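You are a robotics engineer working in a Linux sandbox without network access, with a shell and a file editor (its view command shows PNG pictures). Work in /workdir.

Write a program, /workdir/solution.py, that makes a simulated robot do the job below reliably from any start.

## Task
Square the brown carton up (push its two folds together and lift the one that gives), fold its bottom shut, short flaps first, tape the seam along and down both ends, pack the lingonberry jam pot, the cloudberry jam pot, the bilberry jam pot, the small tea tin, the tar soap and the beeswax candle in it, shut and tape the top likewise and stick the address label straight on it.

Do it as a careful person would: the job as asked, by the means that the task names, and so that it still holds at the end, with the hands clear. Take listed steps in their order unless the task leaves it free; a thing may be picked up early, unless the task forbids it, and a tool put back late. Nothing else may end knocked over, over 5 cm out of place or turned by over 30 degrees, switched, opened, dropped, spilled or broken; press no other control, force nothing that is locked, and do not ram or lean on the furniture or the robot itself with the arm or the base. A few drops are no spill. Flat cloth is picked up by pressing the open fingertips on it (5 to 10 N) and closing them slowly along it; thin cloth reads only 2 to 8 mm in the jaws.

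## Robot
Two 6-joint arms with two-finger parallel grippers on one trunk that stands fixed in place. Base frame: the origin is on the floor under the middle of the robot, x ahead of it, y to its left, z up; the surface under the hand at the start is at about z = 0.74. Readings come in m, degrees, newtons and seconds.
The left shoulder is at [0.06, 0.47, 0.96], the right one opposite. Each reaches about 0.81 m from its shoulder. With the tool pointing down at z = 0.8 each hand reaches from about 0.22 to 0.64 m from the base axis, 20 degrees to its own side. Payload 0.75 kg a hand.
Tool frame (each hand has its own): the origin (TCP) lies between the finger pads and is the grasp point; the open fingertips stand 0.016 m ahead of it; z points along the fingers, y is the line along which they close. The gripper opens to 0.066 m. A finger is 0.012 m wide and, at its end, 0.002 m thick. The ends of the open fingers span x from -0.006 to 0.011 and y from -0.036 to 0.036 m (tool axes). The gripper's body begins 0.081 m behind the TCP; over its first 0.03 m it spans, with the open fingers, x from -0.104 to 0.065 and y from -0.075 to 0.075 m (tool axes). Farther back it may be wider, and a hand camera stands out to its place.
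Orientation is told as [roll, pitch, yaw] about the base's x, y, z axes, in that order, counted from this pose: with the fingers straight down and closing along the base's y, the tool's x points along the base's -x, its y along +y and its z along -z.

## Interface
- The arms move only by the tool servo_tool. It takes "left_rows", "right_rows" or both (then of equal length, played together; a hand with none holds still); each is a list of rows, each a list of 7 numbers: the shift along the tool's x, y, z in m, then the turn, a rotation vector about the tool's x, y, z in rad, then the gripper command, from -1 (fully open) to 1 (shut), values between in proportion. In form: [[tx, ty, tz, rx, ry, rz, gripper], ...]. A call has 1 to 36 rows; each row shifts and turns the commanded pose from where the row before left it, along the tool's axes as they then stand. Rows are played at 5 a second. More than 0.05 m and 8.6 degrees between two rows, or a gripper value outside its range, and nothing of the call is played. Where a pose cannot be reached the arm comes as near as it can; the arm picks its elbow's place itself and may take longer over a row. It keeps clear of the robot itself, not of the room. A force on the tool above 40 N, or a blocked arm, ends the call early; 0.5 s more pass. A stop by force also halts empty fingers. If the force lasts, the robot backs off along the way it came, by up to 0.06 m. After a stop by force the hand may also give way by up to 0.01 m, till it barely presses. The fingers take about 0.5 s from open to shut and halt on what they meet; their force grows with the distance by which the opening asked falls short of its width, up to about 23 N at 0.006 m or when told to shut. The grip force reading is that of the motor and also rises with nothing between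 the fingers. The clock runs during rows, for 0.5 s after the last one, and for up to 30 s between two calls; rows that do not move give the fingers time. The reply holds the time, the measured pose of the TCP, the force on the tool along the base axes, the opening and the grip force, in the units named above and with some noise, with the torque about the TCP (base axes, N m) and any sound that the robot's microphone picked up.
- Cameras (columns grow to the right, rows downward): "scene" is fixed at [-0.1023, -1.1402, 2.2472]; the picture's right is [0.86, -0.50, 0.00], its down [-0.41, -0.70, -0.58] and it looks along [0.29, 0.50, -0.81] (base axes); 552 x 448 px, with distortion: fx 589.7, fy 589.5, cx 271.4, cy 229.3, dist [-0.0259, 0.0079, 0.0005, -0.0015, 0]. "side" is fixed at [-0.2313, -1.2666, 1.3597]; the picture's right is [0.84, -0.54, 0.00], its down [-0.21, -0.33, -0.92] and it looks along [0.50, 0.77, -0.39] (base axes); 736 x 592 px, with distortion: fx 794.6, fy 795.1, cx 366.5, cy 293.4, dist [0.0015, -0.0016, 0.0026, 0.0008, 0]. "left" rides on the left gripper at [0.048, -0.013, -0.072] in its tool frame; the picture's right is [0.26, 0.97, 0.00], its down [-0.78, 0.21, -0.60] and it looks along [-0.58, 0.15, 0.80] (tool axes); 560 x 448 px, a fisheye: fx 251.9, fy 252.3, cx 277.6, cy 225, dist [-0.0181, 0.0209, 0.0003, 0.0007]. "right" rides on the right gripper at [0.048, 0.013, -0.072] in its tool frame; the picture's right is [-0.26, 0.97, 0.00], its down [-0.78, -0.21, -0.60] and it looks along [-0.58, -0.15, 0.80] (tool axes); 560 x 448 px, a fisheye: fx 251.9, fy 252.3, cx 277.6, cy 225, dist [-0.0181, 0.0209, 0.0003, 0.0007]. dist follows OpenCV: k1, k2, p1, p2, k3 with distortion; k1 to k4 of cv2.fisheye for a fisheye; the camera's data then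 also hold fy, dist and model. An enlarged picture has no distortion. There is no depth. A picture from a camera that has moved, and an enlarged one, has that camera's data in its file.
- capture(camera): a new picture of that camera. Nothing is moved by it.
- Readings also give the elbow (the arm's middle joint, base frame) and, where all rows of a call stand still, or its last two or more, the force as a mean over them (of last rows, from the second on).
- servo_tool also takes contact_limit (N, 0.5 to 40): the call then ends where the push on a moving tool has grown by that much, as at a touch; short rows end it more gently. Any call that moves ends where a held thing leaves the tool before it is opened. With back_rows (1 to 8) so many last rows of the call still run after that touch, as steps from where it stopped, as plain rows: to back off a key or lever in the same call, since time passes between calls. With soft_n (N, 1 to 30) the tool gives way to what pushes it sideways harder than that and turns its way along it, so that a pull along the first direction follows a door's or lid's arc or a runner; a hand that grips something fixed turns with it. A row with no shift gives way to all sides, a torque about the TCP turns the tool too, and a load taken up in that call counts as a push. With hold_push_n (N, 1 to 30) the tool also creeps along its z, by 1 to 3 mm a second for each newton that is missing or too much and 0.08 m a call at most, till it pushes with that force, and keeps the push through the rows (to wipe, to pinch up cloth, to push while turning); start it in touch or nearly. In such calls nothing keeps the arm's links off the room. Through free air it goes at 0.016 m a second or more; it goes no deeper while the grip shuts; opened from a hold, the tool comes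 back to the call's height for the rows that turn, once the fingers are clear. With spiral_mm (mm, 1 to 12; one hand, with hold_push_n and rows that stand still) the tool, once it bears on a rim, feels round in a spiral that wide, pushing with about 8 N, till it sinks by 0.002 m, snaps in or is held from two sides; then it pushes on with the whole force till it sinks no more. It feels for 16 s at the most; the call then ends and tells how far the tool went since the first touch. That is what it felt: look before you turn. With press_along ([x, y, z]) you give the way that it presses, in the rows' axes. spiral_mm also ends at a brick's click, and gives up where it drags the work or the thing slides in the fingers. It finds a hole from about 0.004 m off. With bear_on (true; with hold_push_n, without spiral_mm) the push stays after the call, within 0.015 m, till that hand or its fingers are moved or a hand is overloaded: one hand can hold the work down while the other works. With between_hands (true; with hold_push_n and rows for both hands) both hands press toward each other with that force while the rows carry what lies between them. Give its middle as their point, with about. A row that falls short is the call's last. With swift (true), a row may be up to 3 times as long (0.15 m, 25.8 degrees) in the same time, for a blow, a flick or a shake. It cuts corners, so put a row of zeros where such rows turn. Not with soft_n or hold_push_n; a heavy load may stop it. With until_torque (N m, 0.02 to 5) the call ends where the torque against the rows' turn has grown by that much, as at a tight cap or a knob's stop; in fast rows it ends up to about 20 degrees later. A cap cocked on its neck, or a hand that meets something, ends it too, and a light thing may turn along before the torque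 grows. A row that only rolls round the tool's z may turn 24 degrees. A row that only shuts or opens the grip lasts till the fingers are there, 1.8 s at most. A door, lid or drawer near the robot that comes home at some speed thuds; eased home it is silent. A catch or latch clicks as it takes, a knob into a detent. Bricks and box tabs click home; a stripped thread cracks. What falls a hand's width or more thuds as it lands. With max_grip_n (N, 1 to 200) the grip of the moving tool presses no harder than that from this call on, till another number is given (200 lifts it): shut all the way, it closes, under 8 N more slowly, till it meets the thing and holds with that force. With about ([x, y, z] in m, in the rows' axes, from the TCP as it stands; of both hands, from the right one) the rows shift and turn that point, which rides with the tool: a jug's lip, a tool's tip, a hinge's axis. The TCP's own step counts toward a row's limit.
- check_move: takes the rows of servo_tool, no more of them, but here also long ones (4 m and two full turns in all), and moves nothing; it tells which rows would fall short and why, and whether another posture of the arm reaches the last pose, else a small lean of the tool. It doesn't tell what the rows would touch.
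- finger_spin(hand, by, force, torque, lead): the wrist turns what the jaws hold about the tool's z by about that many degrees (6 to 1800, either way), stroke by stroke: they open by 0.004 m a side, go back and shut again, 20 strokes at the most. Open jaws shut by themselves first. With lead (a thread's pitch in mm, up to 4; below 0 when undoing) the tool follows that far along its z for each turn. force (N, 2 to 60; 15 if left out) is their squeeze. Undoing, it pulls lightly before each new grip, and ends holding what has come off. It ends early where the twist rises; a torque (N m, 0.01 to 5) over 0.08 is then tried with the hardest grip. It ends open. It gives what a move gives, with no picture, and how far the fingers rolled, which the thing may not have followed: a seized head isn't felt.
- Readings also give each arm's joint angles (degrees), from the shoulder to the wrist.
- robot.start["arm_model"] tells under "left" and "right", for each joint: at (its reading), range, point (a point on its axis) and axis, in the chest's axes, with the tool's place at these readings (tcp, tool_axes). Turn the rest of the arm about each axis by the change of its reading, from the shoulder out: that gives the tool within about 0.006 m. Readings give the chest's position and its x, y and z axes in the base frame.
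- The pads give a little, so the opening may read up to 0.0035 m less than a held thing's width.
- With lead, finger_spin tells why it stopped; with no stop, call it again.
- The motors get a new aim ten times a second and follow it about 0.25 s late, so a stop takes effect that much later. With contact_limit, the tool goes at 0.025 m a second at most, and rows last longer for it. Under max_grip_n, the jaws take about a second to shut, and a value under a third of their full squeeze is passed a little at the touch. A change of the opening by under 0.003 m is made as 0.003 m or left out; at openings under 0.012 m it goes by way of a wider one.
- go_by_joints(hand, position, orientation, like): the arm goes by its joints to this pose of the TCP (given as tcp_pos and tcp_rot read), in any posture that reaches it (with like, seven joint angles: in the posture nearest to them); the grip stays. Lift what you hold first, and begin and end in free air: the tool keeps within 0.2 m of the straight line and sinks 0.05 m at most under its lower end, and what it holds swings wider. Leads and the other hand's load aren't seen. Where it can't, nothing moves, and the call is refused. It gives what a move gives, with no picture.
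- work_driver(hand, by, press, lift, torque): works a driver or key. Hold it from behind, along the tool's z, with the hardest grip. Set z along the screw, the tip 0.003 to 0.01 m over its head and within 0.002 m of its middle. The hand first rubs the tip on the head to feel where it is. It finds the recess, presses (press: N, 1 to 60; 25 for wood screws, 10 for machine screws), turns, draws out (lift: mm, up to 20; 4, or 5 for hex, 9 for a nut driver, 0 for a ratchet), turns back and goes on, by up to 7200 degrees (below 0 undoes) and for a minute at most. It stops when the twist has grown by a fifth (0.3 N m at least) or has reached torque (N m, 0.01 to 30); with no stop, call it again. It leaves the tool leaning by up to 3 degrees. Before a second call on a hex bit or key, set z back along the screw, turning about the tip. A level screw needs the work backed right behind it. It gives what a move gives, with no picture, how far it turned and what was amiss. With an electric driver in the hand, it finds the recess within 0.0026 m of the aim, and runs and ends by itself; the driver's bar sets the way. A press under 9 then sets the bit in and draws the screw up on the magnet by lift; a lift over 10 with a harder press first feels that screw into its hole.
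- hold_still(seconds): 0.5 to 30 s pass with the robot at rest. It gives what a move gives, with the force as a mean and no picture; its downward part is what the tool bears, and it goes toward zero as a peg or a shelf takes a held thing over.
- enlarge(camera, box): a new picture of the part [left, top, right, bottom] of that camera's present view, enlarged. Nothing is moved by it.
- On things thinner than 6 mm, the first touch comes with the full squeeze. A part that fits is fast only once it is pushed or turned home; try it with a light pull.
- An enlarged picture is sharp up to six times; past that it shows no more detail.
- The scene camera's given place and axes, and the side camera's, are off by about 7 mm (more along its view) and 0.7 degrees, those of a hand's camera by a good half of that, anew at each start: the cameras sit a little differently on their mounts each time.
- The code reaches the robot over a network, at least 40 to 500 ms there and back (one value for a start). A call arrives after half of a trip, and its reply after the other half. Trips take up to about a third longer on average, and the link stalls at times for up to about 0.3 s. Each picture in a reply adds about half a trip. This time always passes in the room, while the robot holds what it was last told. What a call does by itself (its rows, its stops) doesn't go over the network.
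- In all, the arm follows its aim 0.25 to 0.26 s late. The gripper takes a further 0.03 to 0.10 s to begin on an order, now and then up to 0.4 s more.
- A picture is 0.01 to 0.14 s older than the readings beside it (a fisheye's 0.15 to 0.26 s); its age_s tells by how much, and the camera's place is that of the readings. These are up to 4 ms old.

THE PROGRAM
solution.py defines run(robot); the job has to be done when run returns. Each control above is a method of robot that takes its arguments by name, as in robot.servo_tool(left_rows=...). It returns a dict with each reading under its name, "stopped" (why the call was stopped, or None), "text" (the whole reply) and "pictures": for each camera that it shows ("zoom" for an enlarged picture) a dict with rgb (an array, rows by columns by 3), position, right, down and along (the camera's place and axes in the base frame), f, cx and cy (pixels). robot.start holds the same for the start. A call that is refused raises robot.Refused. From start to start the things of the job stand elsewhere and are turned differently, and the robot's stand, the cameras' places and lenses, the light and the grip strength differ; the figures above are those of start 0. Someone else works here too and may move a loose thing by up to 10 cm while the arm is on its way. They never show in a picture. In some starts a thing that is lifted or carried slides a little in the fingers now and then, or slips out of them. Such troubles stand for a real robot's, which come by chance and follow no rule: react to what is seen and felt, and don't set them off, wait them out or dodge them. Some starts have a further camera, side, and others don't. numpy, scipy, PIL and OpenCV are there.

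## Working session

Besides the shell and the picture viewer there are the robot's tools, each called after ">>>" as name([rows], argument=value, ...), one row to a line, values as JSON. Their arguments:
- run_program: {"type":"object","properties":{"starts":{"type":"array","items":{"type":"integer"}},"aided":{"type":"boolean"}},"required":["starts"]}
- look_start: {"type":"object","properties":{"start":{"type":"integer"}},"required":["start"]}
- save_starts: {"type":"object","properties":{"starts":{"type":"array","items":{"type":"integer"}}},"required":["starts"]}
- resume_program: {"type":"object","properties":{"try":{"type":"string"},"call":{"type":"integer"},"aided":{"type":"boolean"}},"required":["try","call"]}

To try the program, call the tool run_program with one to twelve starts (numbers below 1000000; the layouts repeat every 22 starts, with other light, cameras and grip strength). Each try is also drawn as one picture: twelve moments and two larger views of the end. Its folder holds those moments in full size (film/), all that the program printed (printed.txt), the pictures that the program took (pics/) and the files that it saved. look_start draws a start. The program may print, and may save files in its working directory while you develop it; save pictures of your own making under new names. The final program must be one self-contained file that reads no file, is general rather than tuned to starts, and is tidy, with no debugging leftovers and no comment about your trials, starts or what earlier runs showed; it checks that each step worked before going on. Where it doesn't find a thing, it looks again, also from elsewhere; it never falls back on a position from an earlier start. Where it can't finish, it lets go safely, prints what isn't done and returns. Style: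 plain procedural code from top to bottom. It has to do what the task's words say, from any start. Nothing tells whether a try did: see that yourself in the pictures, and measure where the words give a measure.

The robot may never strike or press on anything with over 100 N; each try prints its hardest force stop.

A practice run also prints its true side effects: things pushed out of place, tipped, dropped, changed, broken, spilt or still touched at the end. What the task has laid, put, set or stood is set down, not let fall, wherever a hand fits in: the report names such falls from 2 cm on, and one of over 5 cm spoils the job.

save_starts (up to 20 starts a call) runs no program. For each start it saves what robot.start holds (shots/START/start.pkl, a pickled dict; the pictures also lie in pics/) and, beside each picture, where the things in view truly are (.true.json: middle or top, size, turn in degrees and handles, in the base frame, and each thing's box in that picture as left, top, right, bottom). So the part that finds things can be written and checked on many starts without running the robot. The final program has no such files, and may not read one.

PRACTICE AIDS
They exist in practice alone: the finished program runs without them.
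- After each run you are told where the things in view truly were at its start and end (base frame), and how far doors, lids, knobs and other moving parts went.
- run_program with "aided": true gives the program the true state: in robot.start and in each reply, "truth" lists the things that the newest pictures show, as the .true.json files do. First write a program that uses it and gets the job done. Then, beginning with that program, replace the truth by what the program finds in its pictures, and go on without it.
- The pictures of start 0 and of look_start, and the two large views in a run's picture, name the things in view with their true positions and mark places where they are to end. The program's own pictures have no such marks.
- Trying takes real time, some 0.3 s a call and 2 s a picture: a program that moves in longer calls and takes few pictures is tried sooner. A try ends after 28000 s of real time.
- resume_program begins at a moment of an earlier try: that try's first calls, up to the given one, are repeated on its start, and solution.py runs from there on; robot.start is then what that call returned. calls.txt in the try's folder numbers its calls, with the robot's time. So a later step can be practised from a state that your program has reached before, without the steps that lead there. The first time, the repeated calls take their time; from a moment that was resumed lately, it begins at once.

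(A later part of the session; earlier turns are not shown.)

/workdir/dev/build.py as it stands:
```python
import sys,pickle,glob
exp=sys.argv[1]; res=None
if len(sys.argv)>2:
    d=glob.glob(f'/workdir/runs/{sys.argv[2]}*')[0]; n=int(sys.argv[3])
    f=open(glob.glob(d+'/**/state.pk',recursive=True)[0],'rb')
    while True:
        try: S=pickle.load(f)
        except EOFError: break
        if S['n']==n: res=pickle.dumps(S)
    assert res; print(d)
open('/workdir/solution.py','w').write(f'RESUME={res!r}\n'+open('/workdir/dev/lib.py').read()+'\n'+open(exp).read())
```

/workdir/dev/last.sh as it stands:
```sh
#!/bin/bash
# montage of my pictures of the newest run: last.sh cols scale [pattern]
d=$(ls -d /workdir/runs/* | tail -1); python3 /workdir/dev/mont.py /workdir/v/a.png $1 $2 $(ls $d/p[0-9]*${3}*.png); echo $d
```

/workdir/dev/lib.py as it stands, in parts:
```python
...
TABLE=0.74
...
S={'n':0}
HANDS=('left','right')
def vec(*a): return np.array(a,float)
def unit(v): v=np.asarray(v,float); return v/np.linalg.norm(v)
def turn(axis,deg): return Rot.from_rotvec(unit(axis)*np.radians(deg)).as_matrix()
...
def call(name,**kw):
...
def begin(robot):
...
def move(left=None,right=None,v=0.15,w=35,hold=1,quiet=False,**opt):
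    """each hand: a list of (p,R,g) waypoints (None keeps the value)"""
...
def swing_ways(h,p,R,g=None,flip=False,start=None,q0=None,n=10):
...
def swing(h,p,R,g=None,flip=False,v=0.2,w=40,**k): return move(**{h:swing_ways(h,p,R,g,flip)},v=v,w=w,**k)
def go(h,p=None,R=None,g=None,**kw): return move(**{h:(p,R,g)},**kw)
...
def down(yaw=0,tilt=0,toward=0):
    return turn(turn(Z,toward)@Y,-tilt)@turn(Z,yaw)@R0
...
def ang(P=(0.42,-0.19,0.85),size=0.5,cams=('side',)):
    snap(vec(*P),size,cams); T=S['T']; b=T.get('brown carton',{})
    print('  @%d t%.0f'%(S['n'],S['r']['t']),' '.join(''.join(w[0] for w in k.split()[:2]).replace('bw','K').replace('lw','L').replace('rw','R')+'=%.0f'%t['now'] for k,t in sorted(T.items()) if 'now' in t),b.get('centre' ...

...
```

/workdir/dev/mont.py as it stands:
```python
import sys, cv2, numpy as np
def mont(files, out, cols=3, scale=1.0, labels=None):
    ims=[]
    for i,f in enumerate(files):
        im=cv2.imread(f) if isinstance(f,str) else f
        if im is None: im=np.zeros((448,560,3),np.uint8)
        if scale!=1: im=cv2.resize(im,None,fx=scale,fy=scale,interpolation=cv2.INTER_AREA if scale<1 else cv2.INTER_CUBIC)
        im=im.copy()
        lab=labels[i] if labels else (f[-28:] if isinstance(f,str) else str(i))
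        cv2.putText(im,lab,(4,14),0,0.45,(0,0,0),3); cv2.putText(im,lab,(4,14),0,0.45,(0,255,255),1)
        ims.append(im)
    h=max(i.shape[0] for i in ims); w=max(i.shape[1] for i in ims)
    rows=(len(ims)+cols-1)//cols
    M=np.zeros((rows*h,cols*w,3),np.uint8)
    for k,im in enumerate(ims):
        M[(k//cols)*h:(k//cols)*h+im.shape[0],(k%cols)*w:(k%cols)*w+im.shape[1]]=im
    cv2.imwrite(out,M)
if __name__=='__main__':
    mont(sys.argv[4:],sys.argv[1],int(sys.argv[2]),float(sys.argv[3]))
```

>>> resume_program(try="023_start11", call=107, aided=true)

```text
start 11: the program ran to its end; ended at 193 s after 22 calls; force stops 0; side effects: parcel front bottom is still touched; picture: runs/025_start11/film.png
truly, at the start (base frame, m): brown carton middle [0.463, -0.125, 0.742], turned -96.0 degrees; lingonberry jam pot middle [0.582, 0.04, 0.771], turned -177.0 degrees; brown carton inside top [0.422, -0.121, 0.818], turned -96.0 degrees; cloudberry jam pot middle [0.36, 0.078, 0.771], turned 178.0 degrees; bilberry jam pot middle [0.352, 0.171, 0.771], turned 70.0 degrees; small tea tin middle [0.45, 0.185, 0.774], turned -1.0 degrees; tar soap middle [0.494, 0.282, 0.753], turned -86.0 degrees; beeswax candle middle [0.452, 0.042, 0.769], turned -46.0 degrees; address label middle [0.625, 0.159, 0.815], turned -93.0 degrees; brown carton left bottom flap middle [0.384, -0.087, 0.748], turned to 0.0 degrees (shut 90.0, open 0.0); brown carton front bottom flap middle [0.378, -0.117, 0.742], turned to 0.0 degrees (shut 90.0, open 0.0); brown carton left wall middle [0.466, -0.095, 0.748], turned to 2.0 degrees (shut 90.0, open 0.0); brown carton back bottom flap middle [0.363, -0.266, 0.751], turned to 0.0 degrees (shut 90.0, open 0.0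); brown carton right bottom flap middle [0.364, -0.296, 0.744], turned to -0.0 degrees (shut 90.0, open 0.0); brown carton back wall middle [0.449, -0.274, 0.751], turned to 178.0 degrees (shut 90.0, open 0.0); brown carton right wall middle [0.446, -0.304, 0.744], turned to 2.0 degrees (shut 90.0, open 0.0)
truly, at the end (base frame, m): brown carton middle [0.293, -0.074, 0.869], turned -82.0 degrees; lingonberry jam pot middle [0.592, 0.039, 0.771], turned 179.0 degrees; brown carton inside top [0.368, -0.061, 0.911], turned -82.0 degrees; cloudberry jam pot middle [0.418, 0.371, 0.771], turned 176.0 degrees; bilberry jam pot middle [0.352, 0.171, 0.771], turned 70.0 degrees; small tea tin middle [0.45, 0.185, 0.774], turned -1.0 degrees; tar soap middle [0.494, 0.282, 0.753], turned -86.0 degrees; beeswax candle middle [0.331, 0.297, 0.769], turned -47.0 degrees; address label middle [0.625, 0.159, 0.815], turned -93.0 degrees; brown carton front bottom flap middle [0.292, -0.07, 0.955], turned to -0.1 degrees (shut 90.0, open 0.0); brown carton right bottom flap middle [0.383, -0.164, 0.956], turned to 1.4 degrees (shut 90.0, open 0.0); brown carton left bottom flap middle [0.355, 0.03, 0.943], turned to 25.4 degrees (shut 90.0, open 0.0); brown carton right wall middle [0.384, -0.169, 0.874], turned to 89.5 degrees (shut 90.0, open 0.0); brown carton back bottom flap middle [0.444, -0.049, 0.956], turned to -0.6 degrees (shut 90.0, open 0.0); brown carton left wall middle [0.354, 0.043, 0.864], turned to 89.5 degrees (shut 90.0, open 0.0); brown carton back wall middle [0.445, -0.053, 0.869], turned to 90.5 degrees (shut 90.0, open 0.0)
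truly, parts that move: brown carton left bottom flap turns from 90 (shut) to 0 (open) degrees: 0 at the start, 0 to 52.9 on the way, 25.4 at the end; brown carton front bottom flap turns from 90 (shut) to 0 (open) degrees: 0 at the start, -4.2 to 1.1 on the way, -0.1 at the end; brown carton left wall turns from 90 (shut) to 0 (open) degrees: 2 at the start, 2 to 96.5 on the way, 89.5 at the end; brown carton back bottom flap turns from 90 (shut) to 0 (open) degrees: 0 at the start, -0.6 to 0 on the way, -0.6 at the end; brown carton right bottom flap turns from 90 (shut) to 0 (open) degrees: -0 at the start, -0 to 2.1 on the way, 1.4 at the end; brown carton back wall turns from 90 (shut) to 0 (open) degrees: 178 at the start, 90.5 to 178 on the way, 90.5 at the end; brown carton right wall turns from 90 (shut) to 0 (open) degrees: 2 at the start, 2 to 96.5 on the way, 89.5 at the end; brown carton left top flap turns from 90 (shut) to 0 (open) degrees: 0.1 at the start, 0.1 to 0.1 on the way, 0.1 at the end
[108] l p [0.446 0.059 0.999] e [  1  -1 -24] [1.5 1.9 0.2] F [ 0  0 -6] gap 0.0657 j [ 34  28  73  45  64 -76]
[109] l p [ 0.32  -0.062  1.014] e [  0  -1 -11] [0.9 0.8 0. ] F [-8 14 -4] gap 0.0325 j [ 60  31  59  14  64 -28]
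[109] r p [ 0.369 -0.27   1.038] e [-1  0 -5] [-0.1  0.2  0.9] F [10  3  2] gap 0.0 j [ 20  -3 102  25  77  99]
[110] l p [ 0.324 -0.073  0.973] e [  3 -12  28] [-3.6  0.   2. ] F [  6 -10  26] gap 0.0325 j [ 60  31  68  17  51 -30]
[111] l p [ 0.316 -0.076  0.971] e [ -5 -15  26] [-3.4  0.2  1.1] F [ 1 -5 24] gap 0.0 j [ 61  31  69  17  51 -30]
[112] r p [ 0.369 -0.257  0.987] e [ 0 -3  4] [ 0.3 -0.8  0.2] F [ 0 -1  4] gap 0.0 j [ 22  -1 109  26  66  97]
  @114 t183 bb=-0 K=97 fb=-2 lb=8 L=83 rb=1 R=83 [0.307, -0.135, 0.864] -79.0 90
[115] r p [ 0.364 -0.236  0.982] e [-3 -4  0] [ 0.1 -0.2  0.3] F [-6 -4 -1] gap 0.0 j [ 26   0 108  26  64 100]
  @117 t185 bb=-0 K=97 fb=-4 lb=19 L=83 rb=2 R=83 [0.306, -0.127, 0.87] -79.0 90
[118] r p [ 0.363 -0.22   0.977] e [-3 -4 -1] [-0.1 -0.3  0.7] F [-6 -4  0] gap 0.0 j [ 28   2 108  26  63 102]
  @120 t187 bb=-0 K=91 fb=-4 lb=47 L=89 rb=1 R=89 [0.296, -0.107, 0.884] -85.0 90
[121] r p [ 0.368 -0.201  0.968] e [ 4 -8  5] [ 0.3 -1.  -0.7] F [-4 -9  7] gap 0.0 j [ 31   4 107  26  59 105]
  @123 t188 bb=-0 fb=-3 lb=53 L=90 rb=1 rt=-0 R=90 [0.294, -0.101, 0.886] -85.0 90
[124] r p [ 0.366 -0.176  0.93 ] e [ 4 -5  4] [ 0.1 -0.9 -0.2] F [ 2 -2  5] gap 0.0 j [ 34   9 108  27  53 104]
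  @126 t191 bb=-0 fb=-1 lb=25 L=96 rb=1 rt=-0 R=96 [0.295, -0.073, 0.869] -81.0 90
[127] r p [ 0.368 -0.23   0.977] e [ 0  2 -5] [-0.1 -0.   0.3] F [ 8  4 -2] gap 0.0 j [ 26   2 108  26  64 101]
  @129 t193 bb=-1 K=90 fb=-0 lb=25 L=90 rb=1 R=90 [0.293, -0.074, 0.869] -82.0 90
```

```bash
cd /workdir; dev/last.sh 4 0.6
```

```text
/workdir/runs/025_start11
```

View /workdir/v/a.png

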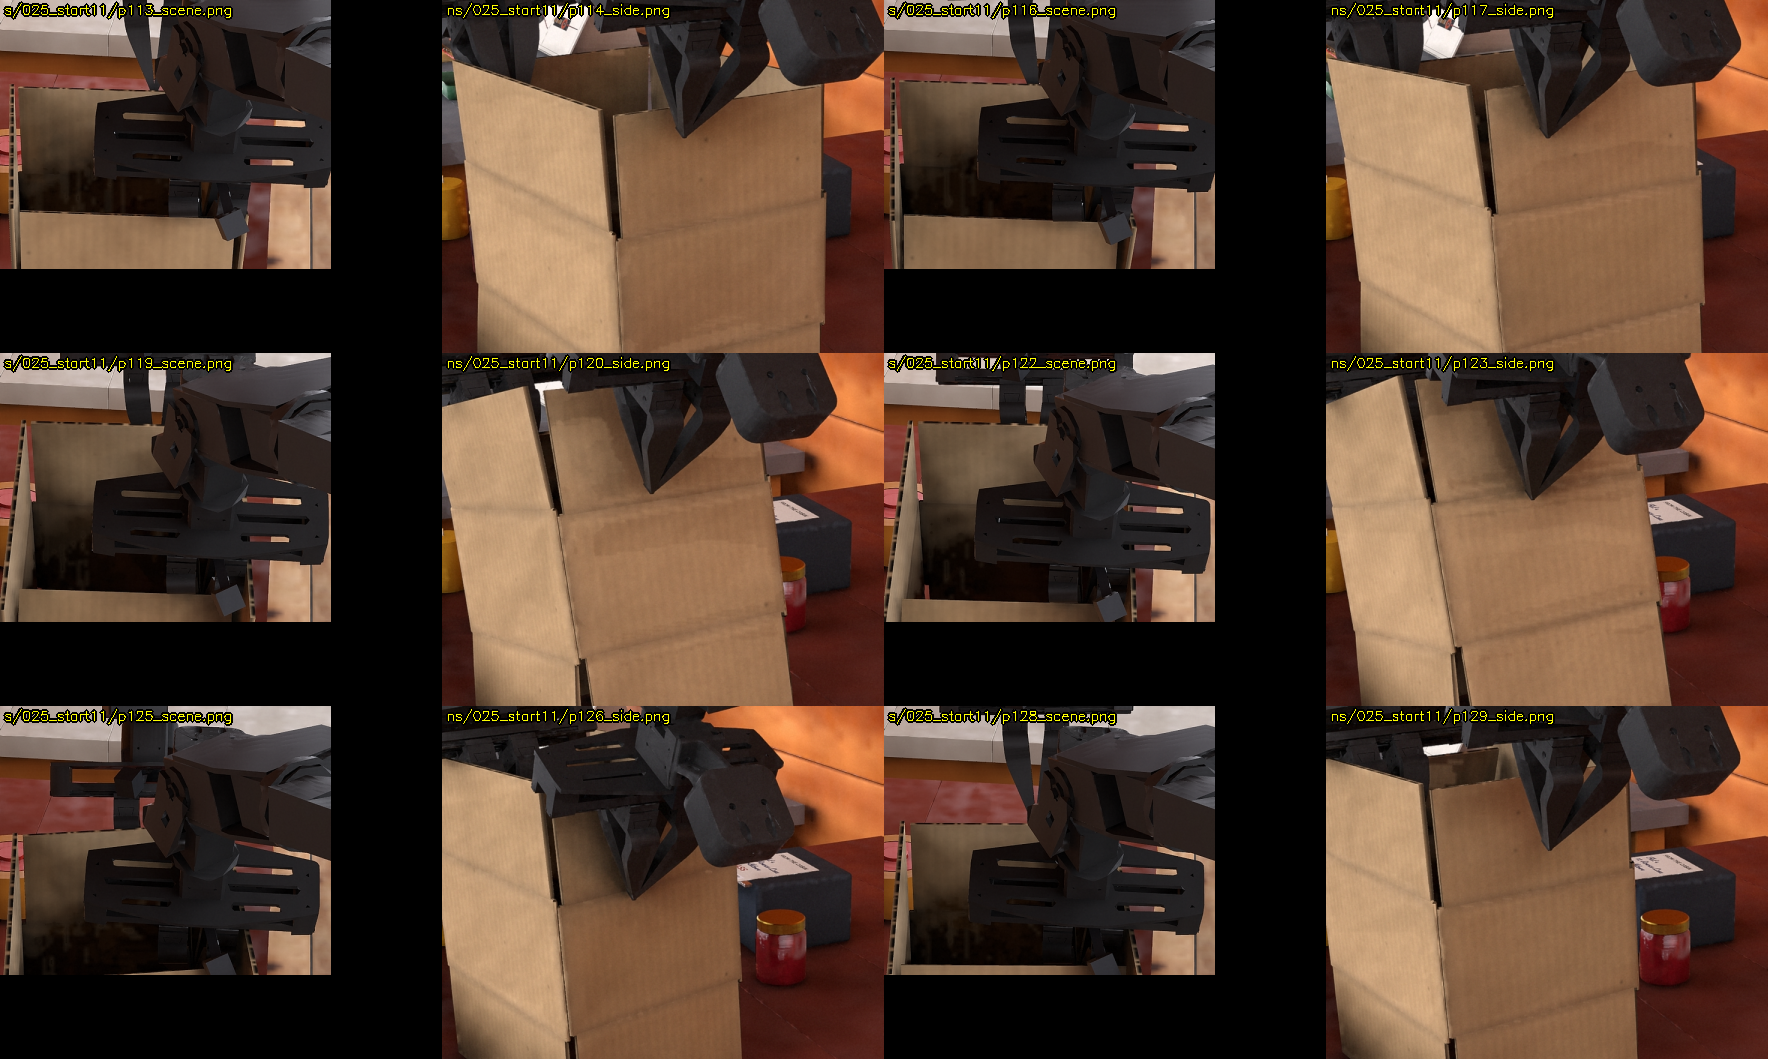

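```bash
cd /workdir; cat > dev/e.py <<'EOF'
def run(robot):
    begin(robot)
    move(left=(S['left'][0]+0.12*Z+0.03*Y,None,0.),right=(S['right'][0]+0.08*Z-0.06*Y,)); ang(size=0.6,cams=('scene','side'))
    T=S['T']; print({k:(t['pivot'],t['axis']) for k,t in T.items() if 'bottom' in k})
    t=T['left bottom flap']; H=vec(*t['pivot']); n=np.cross(vec(*t['axis']),Z); n=unit(n*vec(1,1,0)); print(n)
    d=np.degrees(np.arctan2(n[1],n[0])); R=down(d,35,d); a=np.radians(t['now'])
    tip=H+0.06*(np.cos(a)*Z+np.sin(a)*n)-0.016*R[:,2]
    swing('left',tip-0.03*n+0.06*Z,R,-1.); go('left',tip-0.025*n)
    for k in (0.0,0.015,0.03,0.05):
        go('left',tip+k*n,v=0.03); ang(size=0.6)
    go('left',tip-0.03*n+0.08*Z)
    ang(size=0.6,cams=('scene','side')); T=S['T']
    t=T['back bottom flap']; H=vec(*t['pivot']); n=np.cross(vec(*t['axis']),Z); n=unit(n*vec(1,1,0)); print(n)
    d=np.degrees(np.arctan2(n[1],n[0])); R=down(d+180,15,d)
    tip=H+0.06*Z-0.016*R[:,2]
    go('left',S['left'][0]+0.1*Y)
    swing('right',tip-0.03*n+0.06*Z,R,-1.); go('right',tip-0.025*n)
    for k in (0.0,0.02):
        go('right',tip+k*n,v=0.03); ang(size=0.6)
EOF
python3 dev/build.py dev/e.py 025 129; python3 dev/dry.py | cut -c1-400
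```

```text
/workdir/runs/025_start11
{'front bottom flap': ([0.292, -0.071, 0.917], [-0.14, 0.99, -0.05]), 'right bottom flap': ([0.384, -0.167, 0.918], [-0.99, -0.13, -0.01]), 'left bottom flap': ([0.353, 0.045, 0.908], [0.99, 0.13, 0.01]), 'back bottom flap': ([0.444, -0.05, 0.918], [0.14, -0.99, 0.05])}
[ 0.13019544 -0.99148835  0.        ]
[-0.99014853 -0.140021    0.        ]
   BAD track right reach 0.435..0.699 min [17 -5 13 10 81 39] max [ 42  53  99  24 125  98]
dry ABORT at 138
[]
[('run', 183), ('swing', 124), ('move', 43), ('track', 164)]
```

```bash
cd /workdir; sed -i "s/T\['back bottom flap'\]/T['front bottom flap']/; s/R=down(d+180,15,d)/R=down(d,25,d)/" dev/e.py; python3 dev/build.py dev/e.py 025 129; python3 dev/dry.py | cut -c1-400
```

```text
/workdir/runs/025_start11
{'front bottom flap': ([0.292, -0.071, 0.917], [-0.14, 0.99, -0.05]), 'right bottom flap': ([0.384, -0.167, 0.918], [-0.99, -0.13, -0.01]), 'left bottom flap': ([0.353, 0.045, 0.908], [0.99, 0.13, 0.01]), 'back bottom flap': ([0.444, -0.05, 0.918], [0.14, -0.99, 0.05])}
[ 0.13019544 -0.99148835  0.        ]
[ 0.99014853  0.140021   -0.        ]
dry ok 142
```

>>> resume_program(try="025_start11", call=129, aided=true)

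```text
start 11: the program ran to its end; ended at 219 s after 23 calls; force stops 0; side effects: parcel front bottom is still touched; picture: runs/026_start11/film.png
truly, at the start (base frame, m): brown carton middle [0.463, -0.125, 0.742], turned -96.0 degrees; lingonberry jam pot middle [0.582, 0.04, 0.771], turned -177.0 degrees; brown carton inside top [0.422, -0.121, 0.818], turned -96.0 degrees; cloudberry jam pot middle [0.36, 0.078, 0.771], turned 178.0 degrees; bilberry jam pot middle [0.352, 0.171, 0.771], turned 70.0 degrees; small tea tin middle [0.45, 0.185, 0.774], turned -1.0 degrees; tar soap middle [0.494, 0.282, 0.753], turned -86.0 degrees; beeswax candle middle [0.452, 0.042, 0.769], turned -46.0 degrees; address label middle [0.625, 0.159, 0.815], turned -93.0 degrees; brown carton left bottom flap middle [0.384, -0.087, 0.748], turned to 0.0 degrees (shut 90.0, open 0.0); brown carton front bottom flap middle [0.378, -0.117, 0.742], turned to 0.0 degrees (shut 90.0, open 0.0); brown carton left wall middle [0.466, -0.095, 0.748], turned to 2.0 degrees (shut 90.0, open 0.0); brown carton back bottom flap middle [0.363, -0.266, 0.751], turned to 0.0 degrees (shut 90.0, open 0.0); brown carton right bottom flap middle [0.364, -0.296, 0.744], turned to -0.0 degrees (shut 90.0, open 0.0); brown carton back wall middle [0.449, -0.274, 0.751], turned to 178.0 degrees (shut 90.0, open 0.0); brown carton right wall middle [0.446, -0.304, 0.744], turned to 2.0 degrees (shut 90.0, open 0.0)
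truly, at the end (base frame, m): brown carton middle [0.291, -0.127, 0.879], turned -87.0 degrees; lingonberry jam pot middle [0.592, 0.039, 0.771], turned 179.0 degrees; brown carton inside top [0.372, -0.123, 0.913], turned -87.0 degrees; cloudberry jam pot middle [0.418, 0.371, 0.771], turned 176.0 degrees; bilberry jam pot middle [0.352, 0.171, 0.771], turned 70.0 degrees; small tea tin middle [0.45, 0.185, 0.774], turned -1.0 degrees; tar soap middle [0.494, 0.282, 0.753], turned -86.0 degrees; beeswax candle middle [0.331, 0.297, 0.769], turned -47.0 degrees; address label middle [0.625, 0.159, 0.815], turned -93.0 degrees; brown carton front bottom flap middle [0.3, -0.127, 0.965], turned to -0.5 degrees (shut 90.0, open 0.0); brown carton left bottom flap middle [0.37, -0.037, 0.95], turned to 25.6 degrees (shut 90.0, open 0.0); brown carton right bottom flap middle [0.382, -0.233, 0.953], turned to 1.3 degrees (shut 90.0, open 0.0); brown carton back bottom flap middle [0.453, -0.127, 0.949], turned to -0.6 degrees (shut 90.0, open 0.0); brown carton right wall middle [0.374, -0.234, 0.871], turned to 86.5 degrees (shut 90.0, open 0.0); brown carton left wall middle [0.362, -0.021, 0.871], turned to 86.5 degrees (shut 90.0, open 0.0); brown carton front top flap middle [0.282, -0.127, 0.793], turned to -0.5 degrees (shut 90.0, open 0.0)
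truly, parts that move: brown carton left bottom flap turns from 90 (shut) to 0 (open) degrees: 0 at the start, 0 to 52.9 on the way, 25.6 at the end; brown carton front bottom flap turns from 90 (shut) to 0 (open) degrees: 0 at the start, -4.2 to 1.1 on the way, -0.5 at the end; brown carton left wall turns from 90 (shut) to 0 (open) degrees: 2 at the start, 2 to 96.5 on the way, 86.5 at the end; brown carton back bottom flap turns from 90 (shut) to 0 (open) degrees: 0 at the start, -0.6 to 0 on the way, -0.6 at the end; brown carton right bottom flap turns from 90 (shut) to 0 (open) degrees: -0 at the start, -0 to 2.1 on the way, 1.3 at the end; brown carton back wall turns from 90 (shut) to 0 (open) degrees: 178 at the start, 90.5 to 178 on the way, 93.4 at the end; brown carton right wall turns from 90 (shut) to 0 (open) degrees: 2 at the start, 2 to 96.5 on the way, 86.5 at the end; brown carton left top flap turns from 90 (shut) to 0 (open) degrees: 0.1 at the start, 0 to 0.1 on the way, 0 at the end
. ] F [ 0 -1 -6] gap 0.0329 j [ 58  26  61  14  69 -29]
[130] r p [ 0.364 -0.292  1.054] e [-3  0 -8] [0.  0.6 0.3] F [ 1  0 -4] gap 0.0 j [ 17  -6 101  25  81  98]
  @132 t195 bb=-1 K=91 fb=-1 lb=25 L=89 rb=1 R=89 [0.272, -0.071, 0.864] -88.0 90
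{'front bottom flap': ([0.272, -0.071, 0.912], [-0.04, 1.0, 0.0]), 'left bottom flap': ([0.345, 0.037, 0.908], [1.0, 0.02, 0.0]), 'back bottom flap': ([0.426, -0.068, 0.912], [0.04, -1.0, 0.0]), 'right bottom flap': ([0.353, -0.176, 0.908], [-1.0, -0.02, 0.0])}
[ 0.019996   -0.99980006  0.        ]
[133] l p [0.346 0.046 1.018] e [  1  -4 -17] [1.4 1.2 0.1] F [ 10 -10   2] gap 0.066 j [ 47  14  86  27  57 -51]
[134] l p [0.346 0.044 0.972] e [ 2 -2 -3] [0.2 0.3 0.2] F [ 2 -1  4] gap 0.066 j [ 48  16  93  30  48 -57]
[135] l p [0.346 0.021 0.966] e [ 1  1 -9] [0.6 0.6 0.4] F [-8  9  0] gap 0.066 j [ 50  19  89  29  48 -54]
  @136 t201 bb=-1 K=93 fb=-1 lb=26 lt=0 L=87 rb=1 [0.274, -0.078, 0.864] -88.0 90
[137] l p [0.346 0.006 0.967] e [ 1  1 -8] [0.6 0.7 0.3] F [-8 10 -2] gap 0.066 j [ 51  21  85  28  49 -52]
  @138 t203 bb=-1 K=93 fb=-1 lb=26 lt=0 L=87 rb=1 [0.275, -0.093, 0.864] -88.0 90
[139] l p [ 0.347 -0.009  0.967] e [ 1  1 -9] [0.6 0.6 0.4] F [-8 11 -1] gap 0.066 j [ 52  24  82  27  49 -49]
  @140 t204 bb=-1 K=93 fb=-1 lb=26 lt=0 L=87 rb=1 [0.276, -0.108, 0.864] -87.0 90
[141] l p [ 0.347 -0.029  0.967] e [ 1  1 -8] [0.7 0.6 0.4] F [-8 11 -2] gap 0.066 j [ 54  27  76  25  51 -46]
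  @142 t206 bb=-1 K=93 fb=-1 lb=27 lt=0 L=87 rb=1 [0.277, -0.128, 0.864] -87.0 90
[143] l p [0.351 0.045 1.038] e [  6  -6 -17] [1.2 1.  0.3] F [ 10 -10   1] gap 0.066 j [ 47  14  82  26  60 -49]
  @145 t208 bb=-1 K=93 fb=-1 lb=26 L=87 rb=1 R=87 [0.277, -0.128, 0.864] -87.0 90
[ 0.99820485  0.05989229 -0.        ]
[146] l p [0.349 0.144 1.044] e [  4  -6 -12] [0.8 0.9 0.3] F [ 9 -6  2] gap 0.066 j [ 36   1  99  31  62 -62]
[147] r p [ 0.238 -0.135  1.044] e [-3 -4 -2] [-0.3 -0.3  0.1] F [-2 -8 -2] gap 0.066 j [ 74  -2 100 -25  76  75]
[148] r p [ 0.242 -0.13   0.988] e [-3  0  1] [ 0.2 -0.5  0.7] F [-2  1  5] gap 0.066 j [ 74   0 107 -26  65  79]
[149] r p [ 0.266 -0.132  0.985] e [-4 -4 -2] [-0.4 -0.4  0.6] F [-3 -8  0] gap 0.066 j [ 70   2 106 -26  64  76]
  @150 t217 bb=-1 K=93 fb=-0 lb=26 L=87 rb=1 R=87 [0.28, -0.128, 0.867] -87.0 91
[151] r p [ 0.286 -0.13   0.986] e [-4 -2  0] [-0.4 -0.4  0.7] F [-4 -7 -1] gap 0.066 j [ 67   4 104 -26  63  73]
  @152 t219 bb=-1 fb=-0 ft=-0 lb=26 L=86 rb=1 R=86 [0.291, -0.127, 0.879] -87.0 96
```

```bash
cd /workdir; dev/last.sh 4 0.5 side
```

```text
/workdir/runs/026_start11
```

View /workdir/v/a.png

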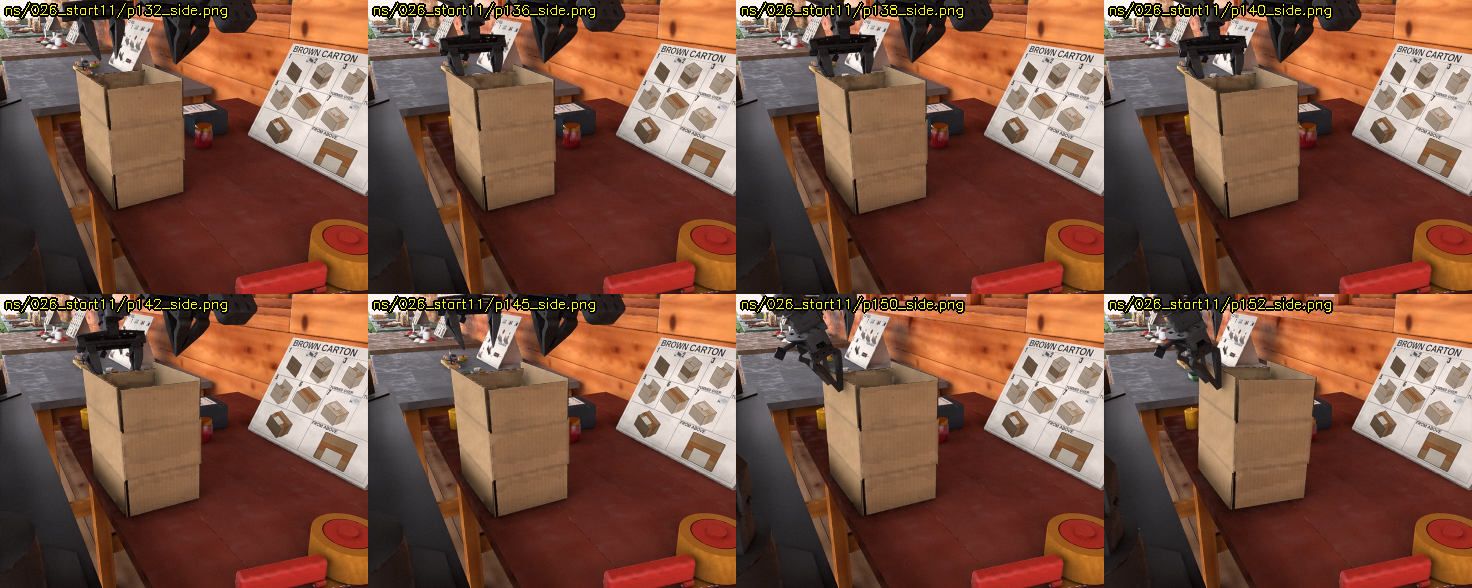

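```bash
cd /workdir
cat > dev/e.py <<'EOF'
def hook(H,n,a,pre=0.,lift=0.,r=0.058,g=0.,lean=None):
    t=np.radians(a); d=np.degrees(np.arctan2(n[1],n[0]))
    lam=np.interp(a,[56,90],[35,0]) if lean is None else lean
    R=down(d+180,-lam,d); u=np.cos(t)*Z+np.sin(t)*n; m=np.sin(t)*Z-np.cos(t)*n
    s=np.radians(56)
    tip=H+(0.075-pre)*u-0.017*(np.sin(s)*n+np.cos(s)*Z) if a<56 else H+(r-pre)*u
    return tip+(0.003+lift)*m-0.016*R[:,2]-0.006*R[:,0],R,g
def run(robot):
    begin(robot)
    H=vec(0.402,-0.279,0.908); n=unit(vec(0.06,1,0)); P=vec(0.4,-0.2,0.92)
    p,R,g=hook(H,n,0,-0.03)
    swing('right',p+0.02*Z,R,g); go('right',p)
    move(right=[hook(H,n,0,0.004),hook(H,n,8,0.008)],v=0.04); ang(P,0.35)
    move(right=[hook(H,n,a,0.008) for a in (16,24,32,40)],v=0.04); ang(P,0.35)
    move(right=[hook(H,n,a,p) for a,p in ((48,0.006),(57,0.004),(65,0.002),(75,0),(85,0),(95,0))],v=0.04); ang(P,0.35)
    back=[hook(H,n,a,lean=0,lift=l) for a,l in ((75,0),(57,0.005),(57,0.035))]
    for k in range(3):
        move(right=back,v=0.06); ang(P,0.35)
        move(right=[hook(H,n,a,lean=0) for a in (57,75,95)],v=0.06); ang(P,0.35)
        if k==1: call('hold_still',seconds=30)
    move(right=back,v=0.06); ang(P,0.35)
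EOF
python3 dev/build.py dev/e.py 022 93; python3 dev/dry.py | cut -c1-400
```

```text
/workdir/runs/022_start11
dry ok 106
```

>>> resume_program(try="022_start11", call=93, aided=true)

```text
start 11: the program ran to its end; ended at 216 s after 23 calls; force stops 0; side effects: none; picture: runs/027_start11/film.png
truly, at the start (base frame, m): brown carton middle [0.463, -0.125, 0.742], turned -96.0 degrees; lingonberry jam pot middle [0.582, 0.04, 0.771], turned -177.0 degrees; brown carton inside top [0.422, -0.121, 0.818], turned -96.0 degrees; cloudberry jam pot middle [0.36, 0.078, 0.771], turned 178.0 degrees; bilberry jam pot middle [0.352, 0.171, 0.771], turned 70.0 degrees; small tea tin middle [0.45, 0.185, 0.774], turned -1.0 degrees; tar soap middle [0.494, 0.282, 0.753], turned -86.0 degrees; beeswax candle middle [0.452, 0.042, 0.769], turned -46.0 degrees; address label middle [0.625, 0.159, 0.815], turned -93.0 degrees; brown carton left bottom flap middle [0.384, -0.087, 0.748], turned to 0.0 degrees (shut 90.0, open 0.0); brown carton front bottom flap middle [0.378, -0.117, 0.742], turned to 0.0 degrees (shut 90.0, open 0.0); brown carton left wall middle [0.466, -0.095, 0.748], turned to 2.0 degrees (shut 90.0, open 0.0); brown carton back bottom flap middle [0.363, -0.266, 0.751], turned to 0.0 degrees (shut 90.0, open 0.0); brown carton right bottom flap middle [0.364, -0.296, 0.744], turned to -0.0 degrees (shut 90.0, open 0.0); brown carton back wall middle [0.449, -0.274, 0.751], turned to 178.0 degrees (shut 90.0, open 0.0); brown carton right wall middle [0.446, -0.304, 0.744], turned to 2.0 degrees (shut 90.0, open 0.0)
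truly, at the end (base frame, m): brown carton middle [0.327, -0.097, 0.864], turned -86.0 degrees; lingonberry jam pot middle [0.592, 0.039, 0.771], turned 179.0 degrees; brown carton inside top [0.403, -0.091, 0.906], turned -86.0 degrees; cloudberry jam pot middle [0.418, 0.371, 0.771], turned 176.0 degrees; bilberry jam pot middle [0.352, 0.171, 0.771], turned 70.0 degrees; small tea tin middle [0.45, 0.185, 0.774], turned -1.0 degrees; tar soap middle [0.494, 0.282, 0.753], turned -86.0 degrees; beeswax candle middle [0.331, 0.297, 0.769], turned -47.0 degrees; address label middle [0.625, 0.159, 0.815], turned -93.0 degrees; brown carton right bottom flap middle [0.412, -0.2, 0.946], turned to 12.2 degrees (shut 90.0, open 0.0); brown carton left top flap middle [0.396, 0.005, 0.782], turned to 0.1 degrees (shut 90.0, open 0.0); brown carton left wall middle [0.396, 0.005, 0.864], turned to 82.1 degrees (shut 90.0, open 0.0); brown carton right wall middle [0.412, -0.208, 0.864], turned to 82.1 degrees (shut 90.0, open 0.0); brown carton left bottom flap middle [0.396, 0.005, 0.946], turned to 0.0 degrees (shut 90.0, open 0.0); brown carton back top flap middle [0.48, -0.106, 0.778], turned to 0.6 degrees (shut 90.0, open 0.0); brown carton back bottom flap middle [0.481, -0.106, 0.95], turned to -1.4 degrees (shut 90.0, open 0.0)
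truly, parts that move: brown carton left bottom flap turns from 90 (shut) to 0 (open) degrees: 0 at the start, 0 to 0 on the way, 0 at the end; brown carton front bottom flap turns from 90 (shut) to 0 (open) degrees: 0 at the start, 0 to 1.1 on the way, 1.1 at the end; brown carton left wall turns from 90 (shut) to 0 (open) degrees: 2 at the start, 2 to 86.3 on the way, 82.1 at the end; brown carton back bottom flap turns from 90 (shut) to 0 (open) degrees: 0 at the start, -2.2 to 0 on the way, -1.4 at the end; brown carton right bottom flap turns from 90 (shut) to 0 (open) degrees: -0 at the start, -0 to 23.3 on the way, 12.2 at the end; brown carton back wall turns from 90 (shut) to 0 (open) degrees: 178 at the start, 93.7 to 178 on the way, 97.9 at the end; brown carton right wall turns from 90 (shut) to 0 (open) degrees: 2 at the start, 2 to 86.3 on the way, 82.1 at the end; brown carton left top flap turns from 90 (shut) to 0 (open) degrees: 0.1 at the start, 0.1 to 0.1 on the way, 0.1 at the end
[94] r p [ 0.402 -0.291  1.033] e [ 0  1 -7] [-0.3  0.4  0.1] F [10  9  2] gap 0.0325 j [ 40  20  75 -26 109 130]
[95] r p [ 0.401 -0.293  1.016] e [ 0 -1 -4] [-0.3  0.1  0.2] F [8 6 3] gap 0.0325 j [ 40  20  79 -26 106 132]
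[96] r p [ 0.4   -0.286  0.983] e [-1 -3  1] [ 0.1 -0.5  0.4] F [-8 -8  2] gap 0.0325 j [ 41  21  82 -25 101 135]
  @97 t163 bb=-0 K=94 fb=1 lt=0 L=86 rb=2 R=86 [0.326, -0.163, 0.864] -90.0 90
[98] r p [ 0.408 -0.255  0.974] e [ 4 -7  6] [ 0.  -2.  -0.8] F [-6 -9  4] gap 0.0325 j [ 43  27  76 -25 103 138]
  @99 t166 bb=-2 K=101 fb=1 lt=0 L=79 rb=23 R=79 [0.329, -0.143, 0.864] -90.0 90
[100] r p [ 0.404 -0.227  0.916] e [-1  0 -6] [-0.6  0.3  0.2] F [ 9  7 -1] gap 0.0325 j [ 35  17  95   0  68 129]
  @101 t169 bb=-1 K=98 lt=0 L=82 rb=12 rt=-0 R=82 [0.327, -0.097, 0.864] -86.0 90
[102] r p [ 0.401 -0.257  0.977] e [ -2   0 -11] [-0.6  0.4  0.2] F [ 2  1 -6] gap 0.0325 j [ 32  10  93   0  78 125]
  @103 t171 bb=-1 bt=1 lb=0 lt=0 L=82 rb=12 R=82 [0.327, -0.097, 0.864] -86.0 90
[104] r p [ 0.407 -0.227  0.925] e [2 0 3] [ 0.3 -0.9  0.2] F [1 0 4] gap 0.0325 j [ 35  16  95   0  68 128]
  @105 t174 bb=-1 lb=0 lt=0 L=82 rb=12 rt=-0 R=82 [0.327, -0.097, 0.864] -86.0 90
[106] r p [ 0.401 -0.257  0.978] e [ -2   0 -10] [-0.6  0.5  0.2] F [ 1  1 -6] gap 0.0325 j [ 32  10  93   0  78 125]
  @107 t176 bb=-1 bt=1 lb=0 lt=0 L=82 rb=12 R=82 [0.327, -0.097, 0.864] -86.0 90
[108] r p [ 0.406 -0.227  0.926] e [0 0 4] [ 0.3 -0.9  0.2] F [1 1 4] gap 0.0325 j [ 35  16  95   0  68 128]
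  @109 t178 bb=-1 lb=0 lt=0 L=82 rb=12 rt=-0 R=82 [0.327, -0.097, 0.864] -86.0 90
[111] r p [ 0.4   -0.257  0.978] e [ -3   0 -10] [-0.6  0.5  0.3] F [ 2  1 -6] gap 0.0325 j [ 32  10  93   0  78 125]
  @112 t211 bb=-1 bt=1 lb=0 lt=0 L=82 rb=12 R=82 [0.327, -0.097, 0.864] -86.0 90
[113] r p [ 0.406 -0.227  0.926] e [1 0 4] [ 0.4 -0.9  0.2] F [1 0 5] gap 0.0325 j [ 35  16  95   0  68 128]
  @114 t213 bb=-1 lb=0 lt=0 L=82 rb=12 rt=-0 R=82 [0.327, -0.097, 0.864] -86.0 90
[115] r p [ 0.401 -0.257  0.977] e [ -2   0 -10] [-0.6  0.5  0.2] F [ 1  1 -5] gap 0.0325 j [ 32  10  93   0  78 125]
  @116 t216 bb=-1 bt=1 lb=0 lt=0 L=82 rb=12 R=82 [0.327, -0.097, 0.864] -86.0 90
```

```bash
cd /workdir; dev/last.sh 5 0.5 side
```

```text
/workdir/runs/027_start11
```

View /workdir/v/a.png

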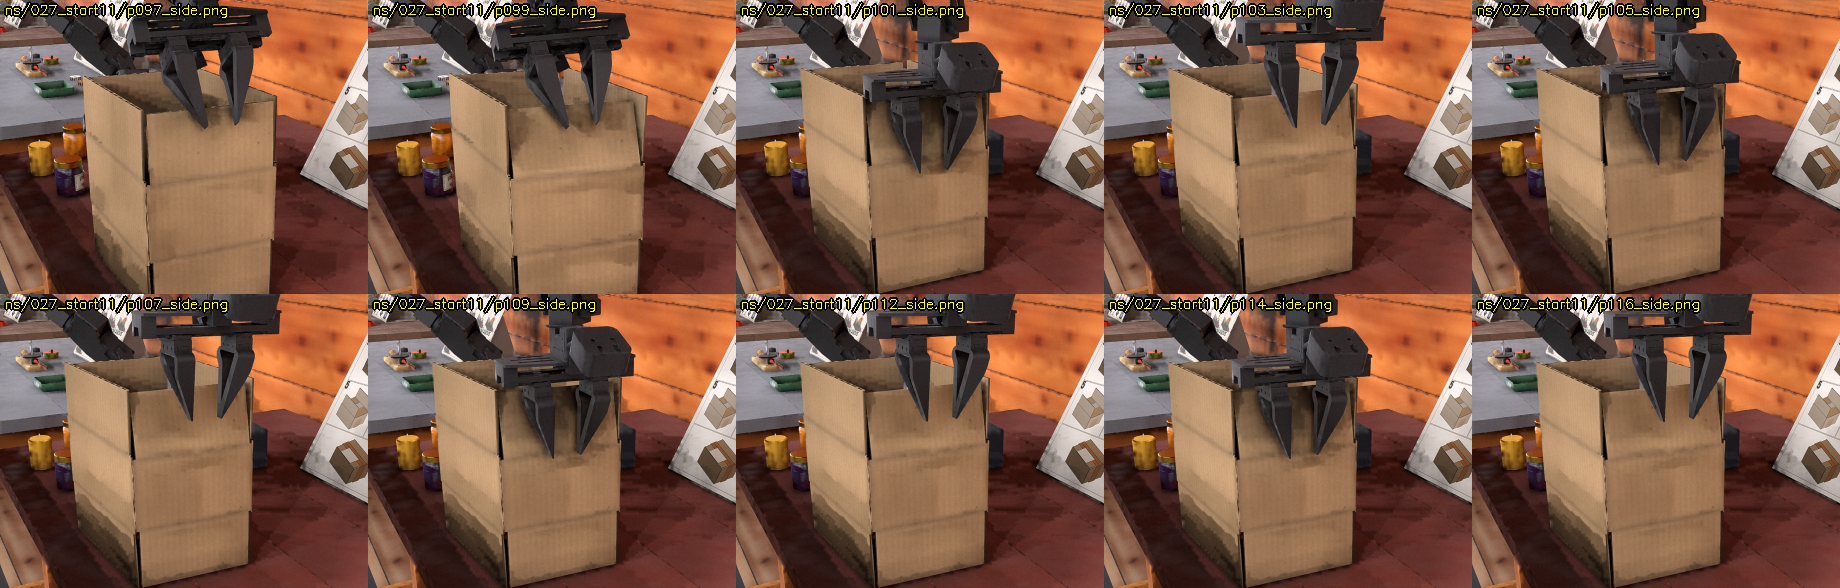

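```bash
cd /workdir
cat > dev/e.py <<'EOF'
def fold(H,n,a,lift=0.,g=0.,r=0.06,pitch=None):
    t=np.radians(a); d=np.degrees(np.arctan2(n[1],n[0]))
    pit=np.interp(a,[55,90,110],[8,32,45]) if pitch is None else pitch
    R=down(d+180,90-pit,d); u=np.cos(t)*Z+np.sin(t)*n; m=np.sin(t)*Z-np.cos(t)*n
    over=np.interp(a,[55,75],[0.018,0.]); rr=np.interp(a,[70,90],[0.075,r]); s=np.radians(21-pit)
    tip=H+rr*u+over*(np.cos(s)*n+np.sin(s)*Z)+0.002*np.sin(t)*m+lift*Z
    return tip-0.016*R[:,2]+0.006*R[:,0],R,g
def run(robot):
    begin(robot)
    c=vec(0.402,-0.114,TABLE); ex=turn(Z,-85)@X; P=c+0.17*Z
    Hs={'left':(c-0.107*ex+0.168*Z,ex),'right':(c+0.107*ex+0.168*Z,-ex)}
    def both(ws,**k): return move(**{h:[fold(*Hs[h],*w) for w in ws] for h in HANDS},**k)
    go('left',S['left'][0]+0.22*Z+0.05*Y)
    move(**{h:swing_ways(h,*fold(*Hs[h],0,0.05)) for h in HANDS},v=0.2,w=40)
    both([(0,0.015)]); ang(P)
    both([(a,-0.007) for a in (0,10,20,30)],v=0.03); ang(P)
    both([(a,-0.007) for a in (40,50,60)],v=0.04); ang(P)
    both([(a,-0.007) for a in (70,80,90,95)],v=0.04); ang(P)
    for k in range(3):
        both([(80,0),(60,0),(45,0.02)],v=0.06,quiet=True); ang(P)
        both([(60,-0.007),(75,-0.007),(95,-0.007)],v=0.06,quiet=True); ang(P)
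        if k==1: call('hold_still',seconds=30)
    both([(80,0),(60,0),(45,0.02)],v=0.06); ang(P)
EOF
python3 dev/build.py dev/e.py 023 107; python3 dev/dry.py | cut -c1-400
```

```text
/workdir/runs/023_start11
dry ok 121
```

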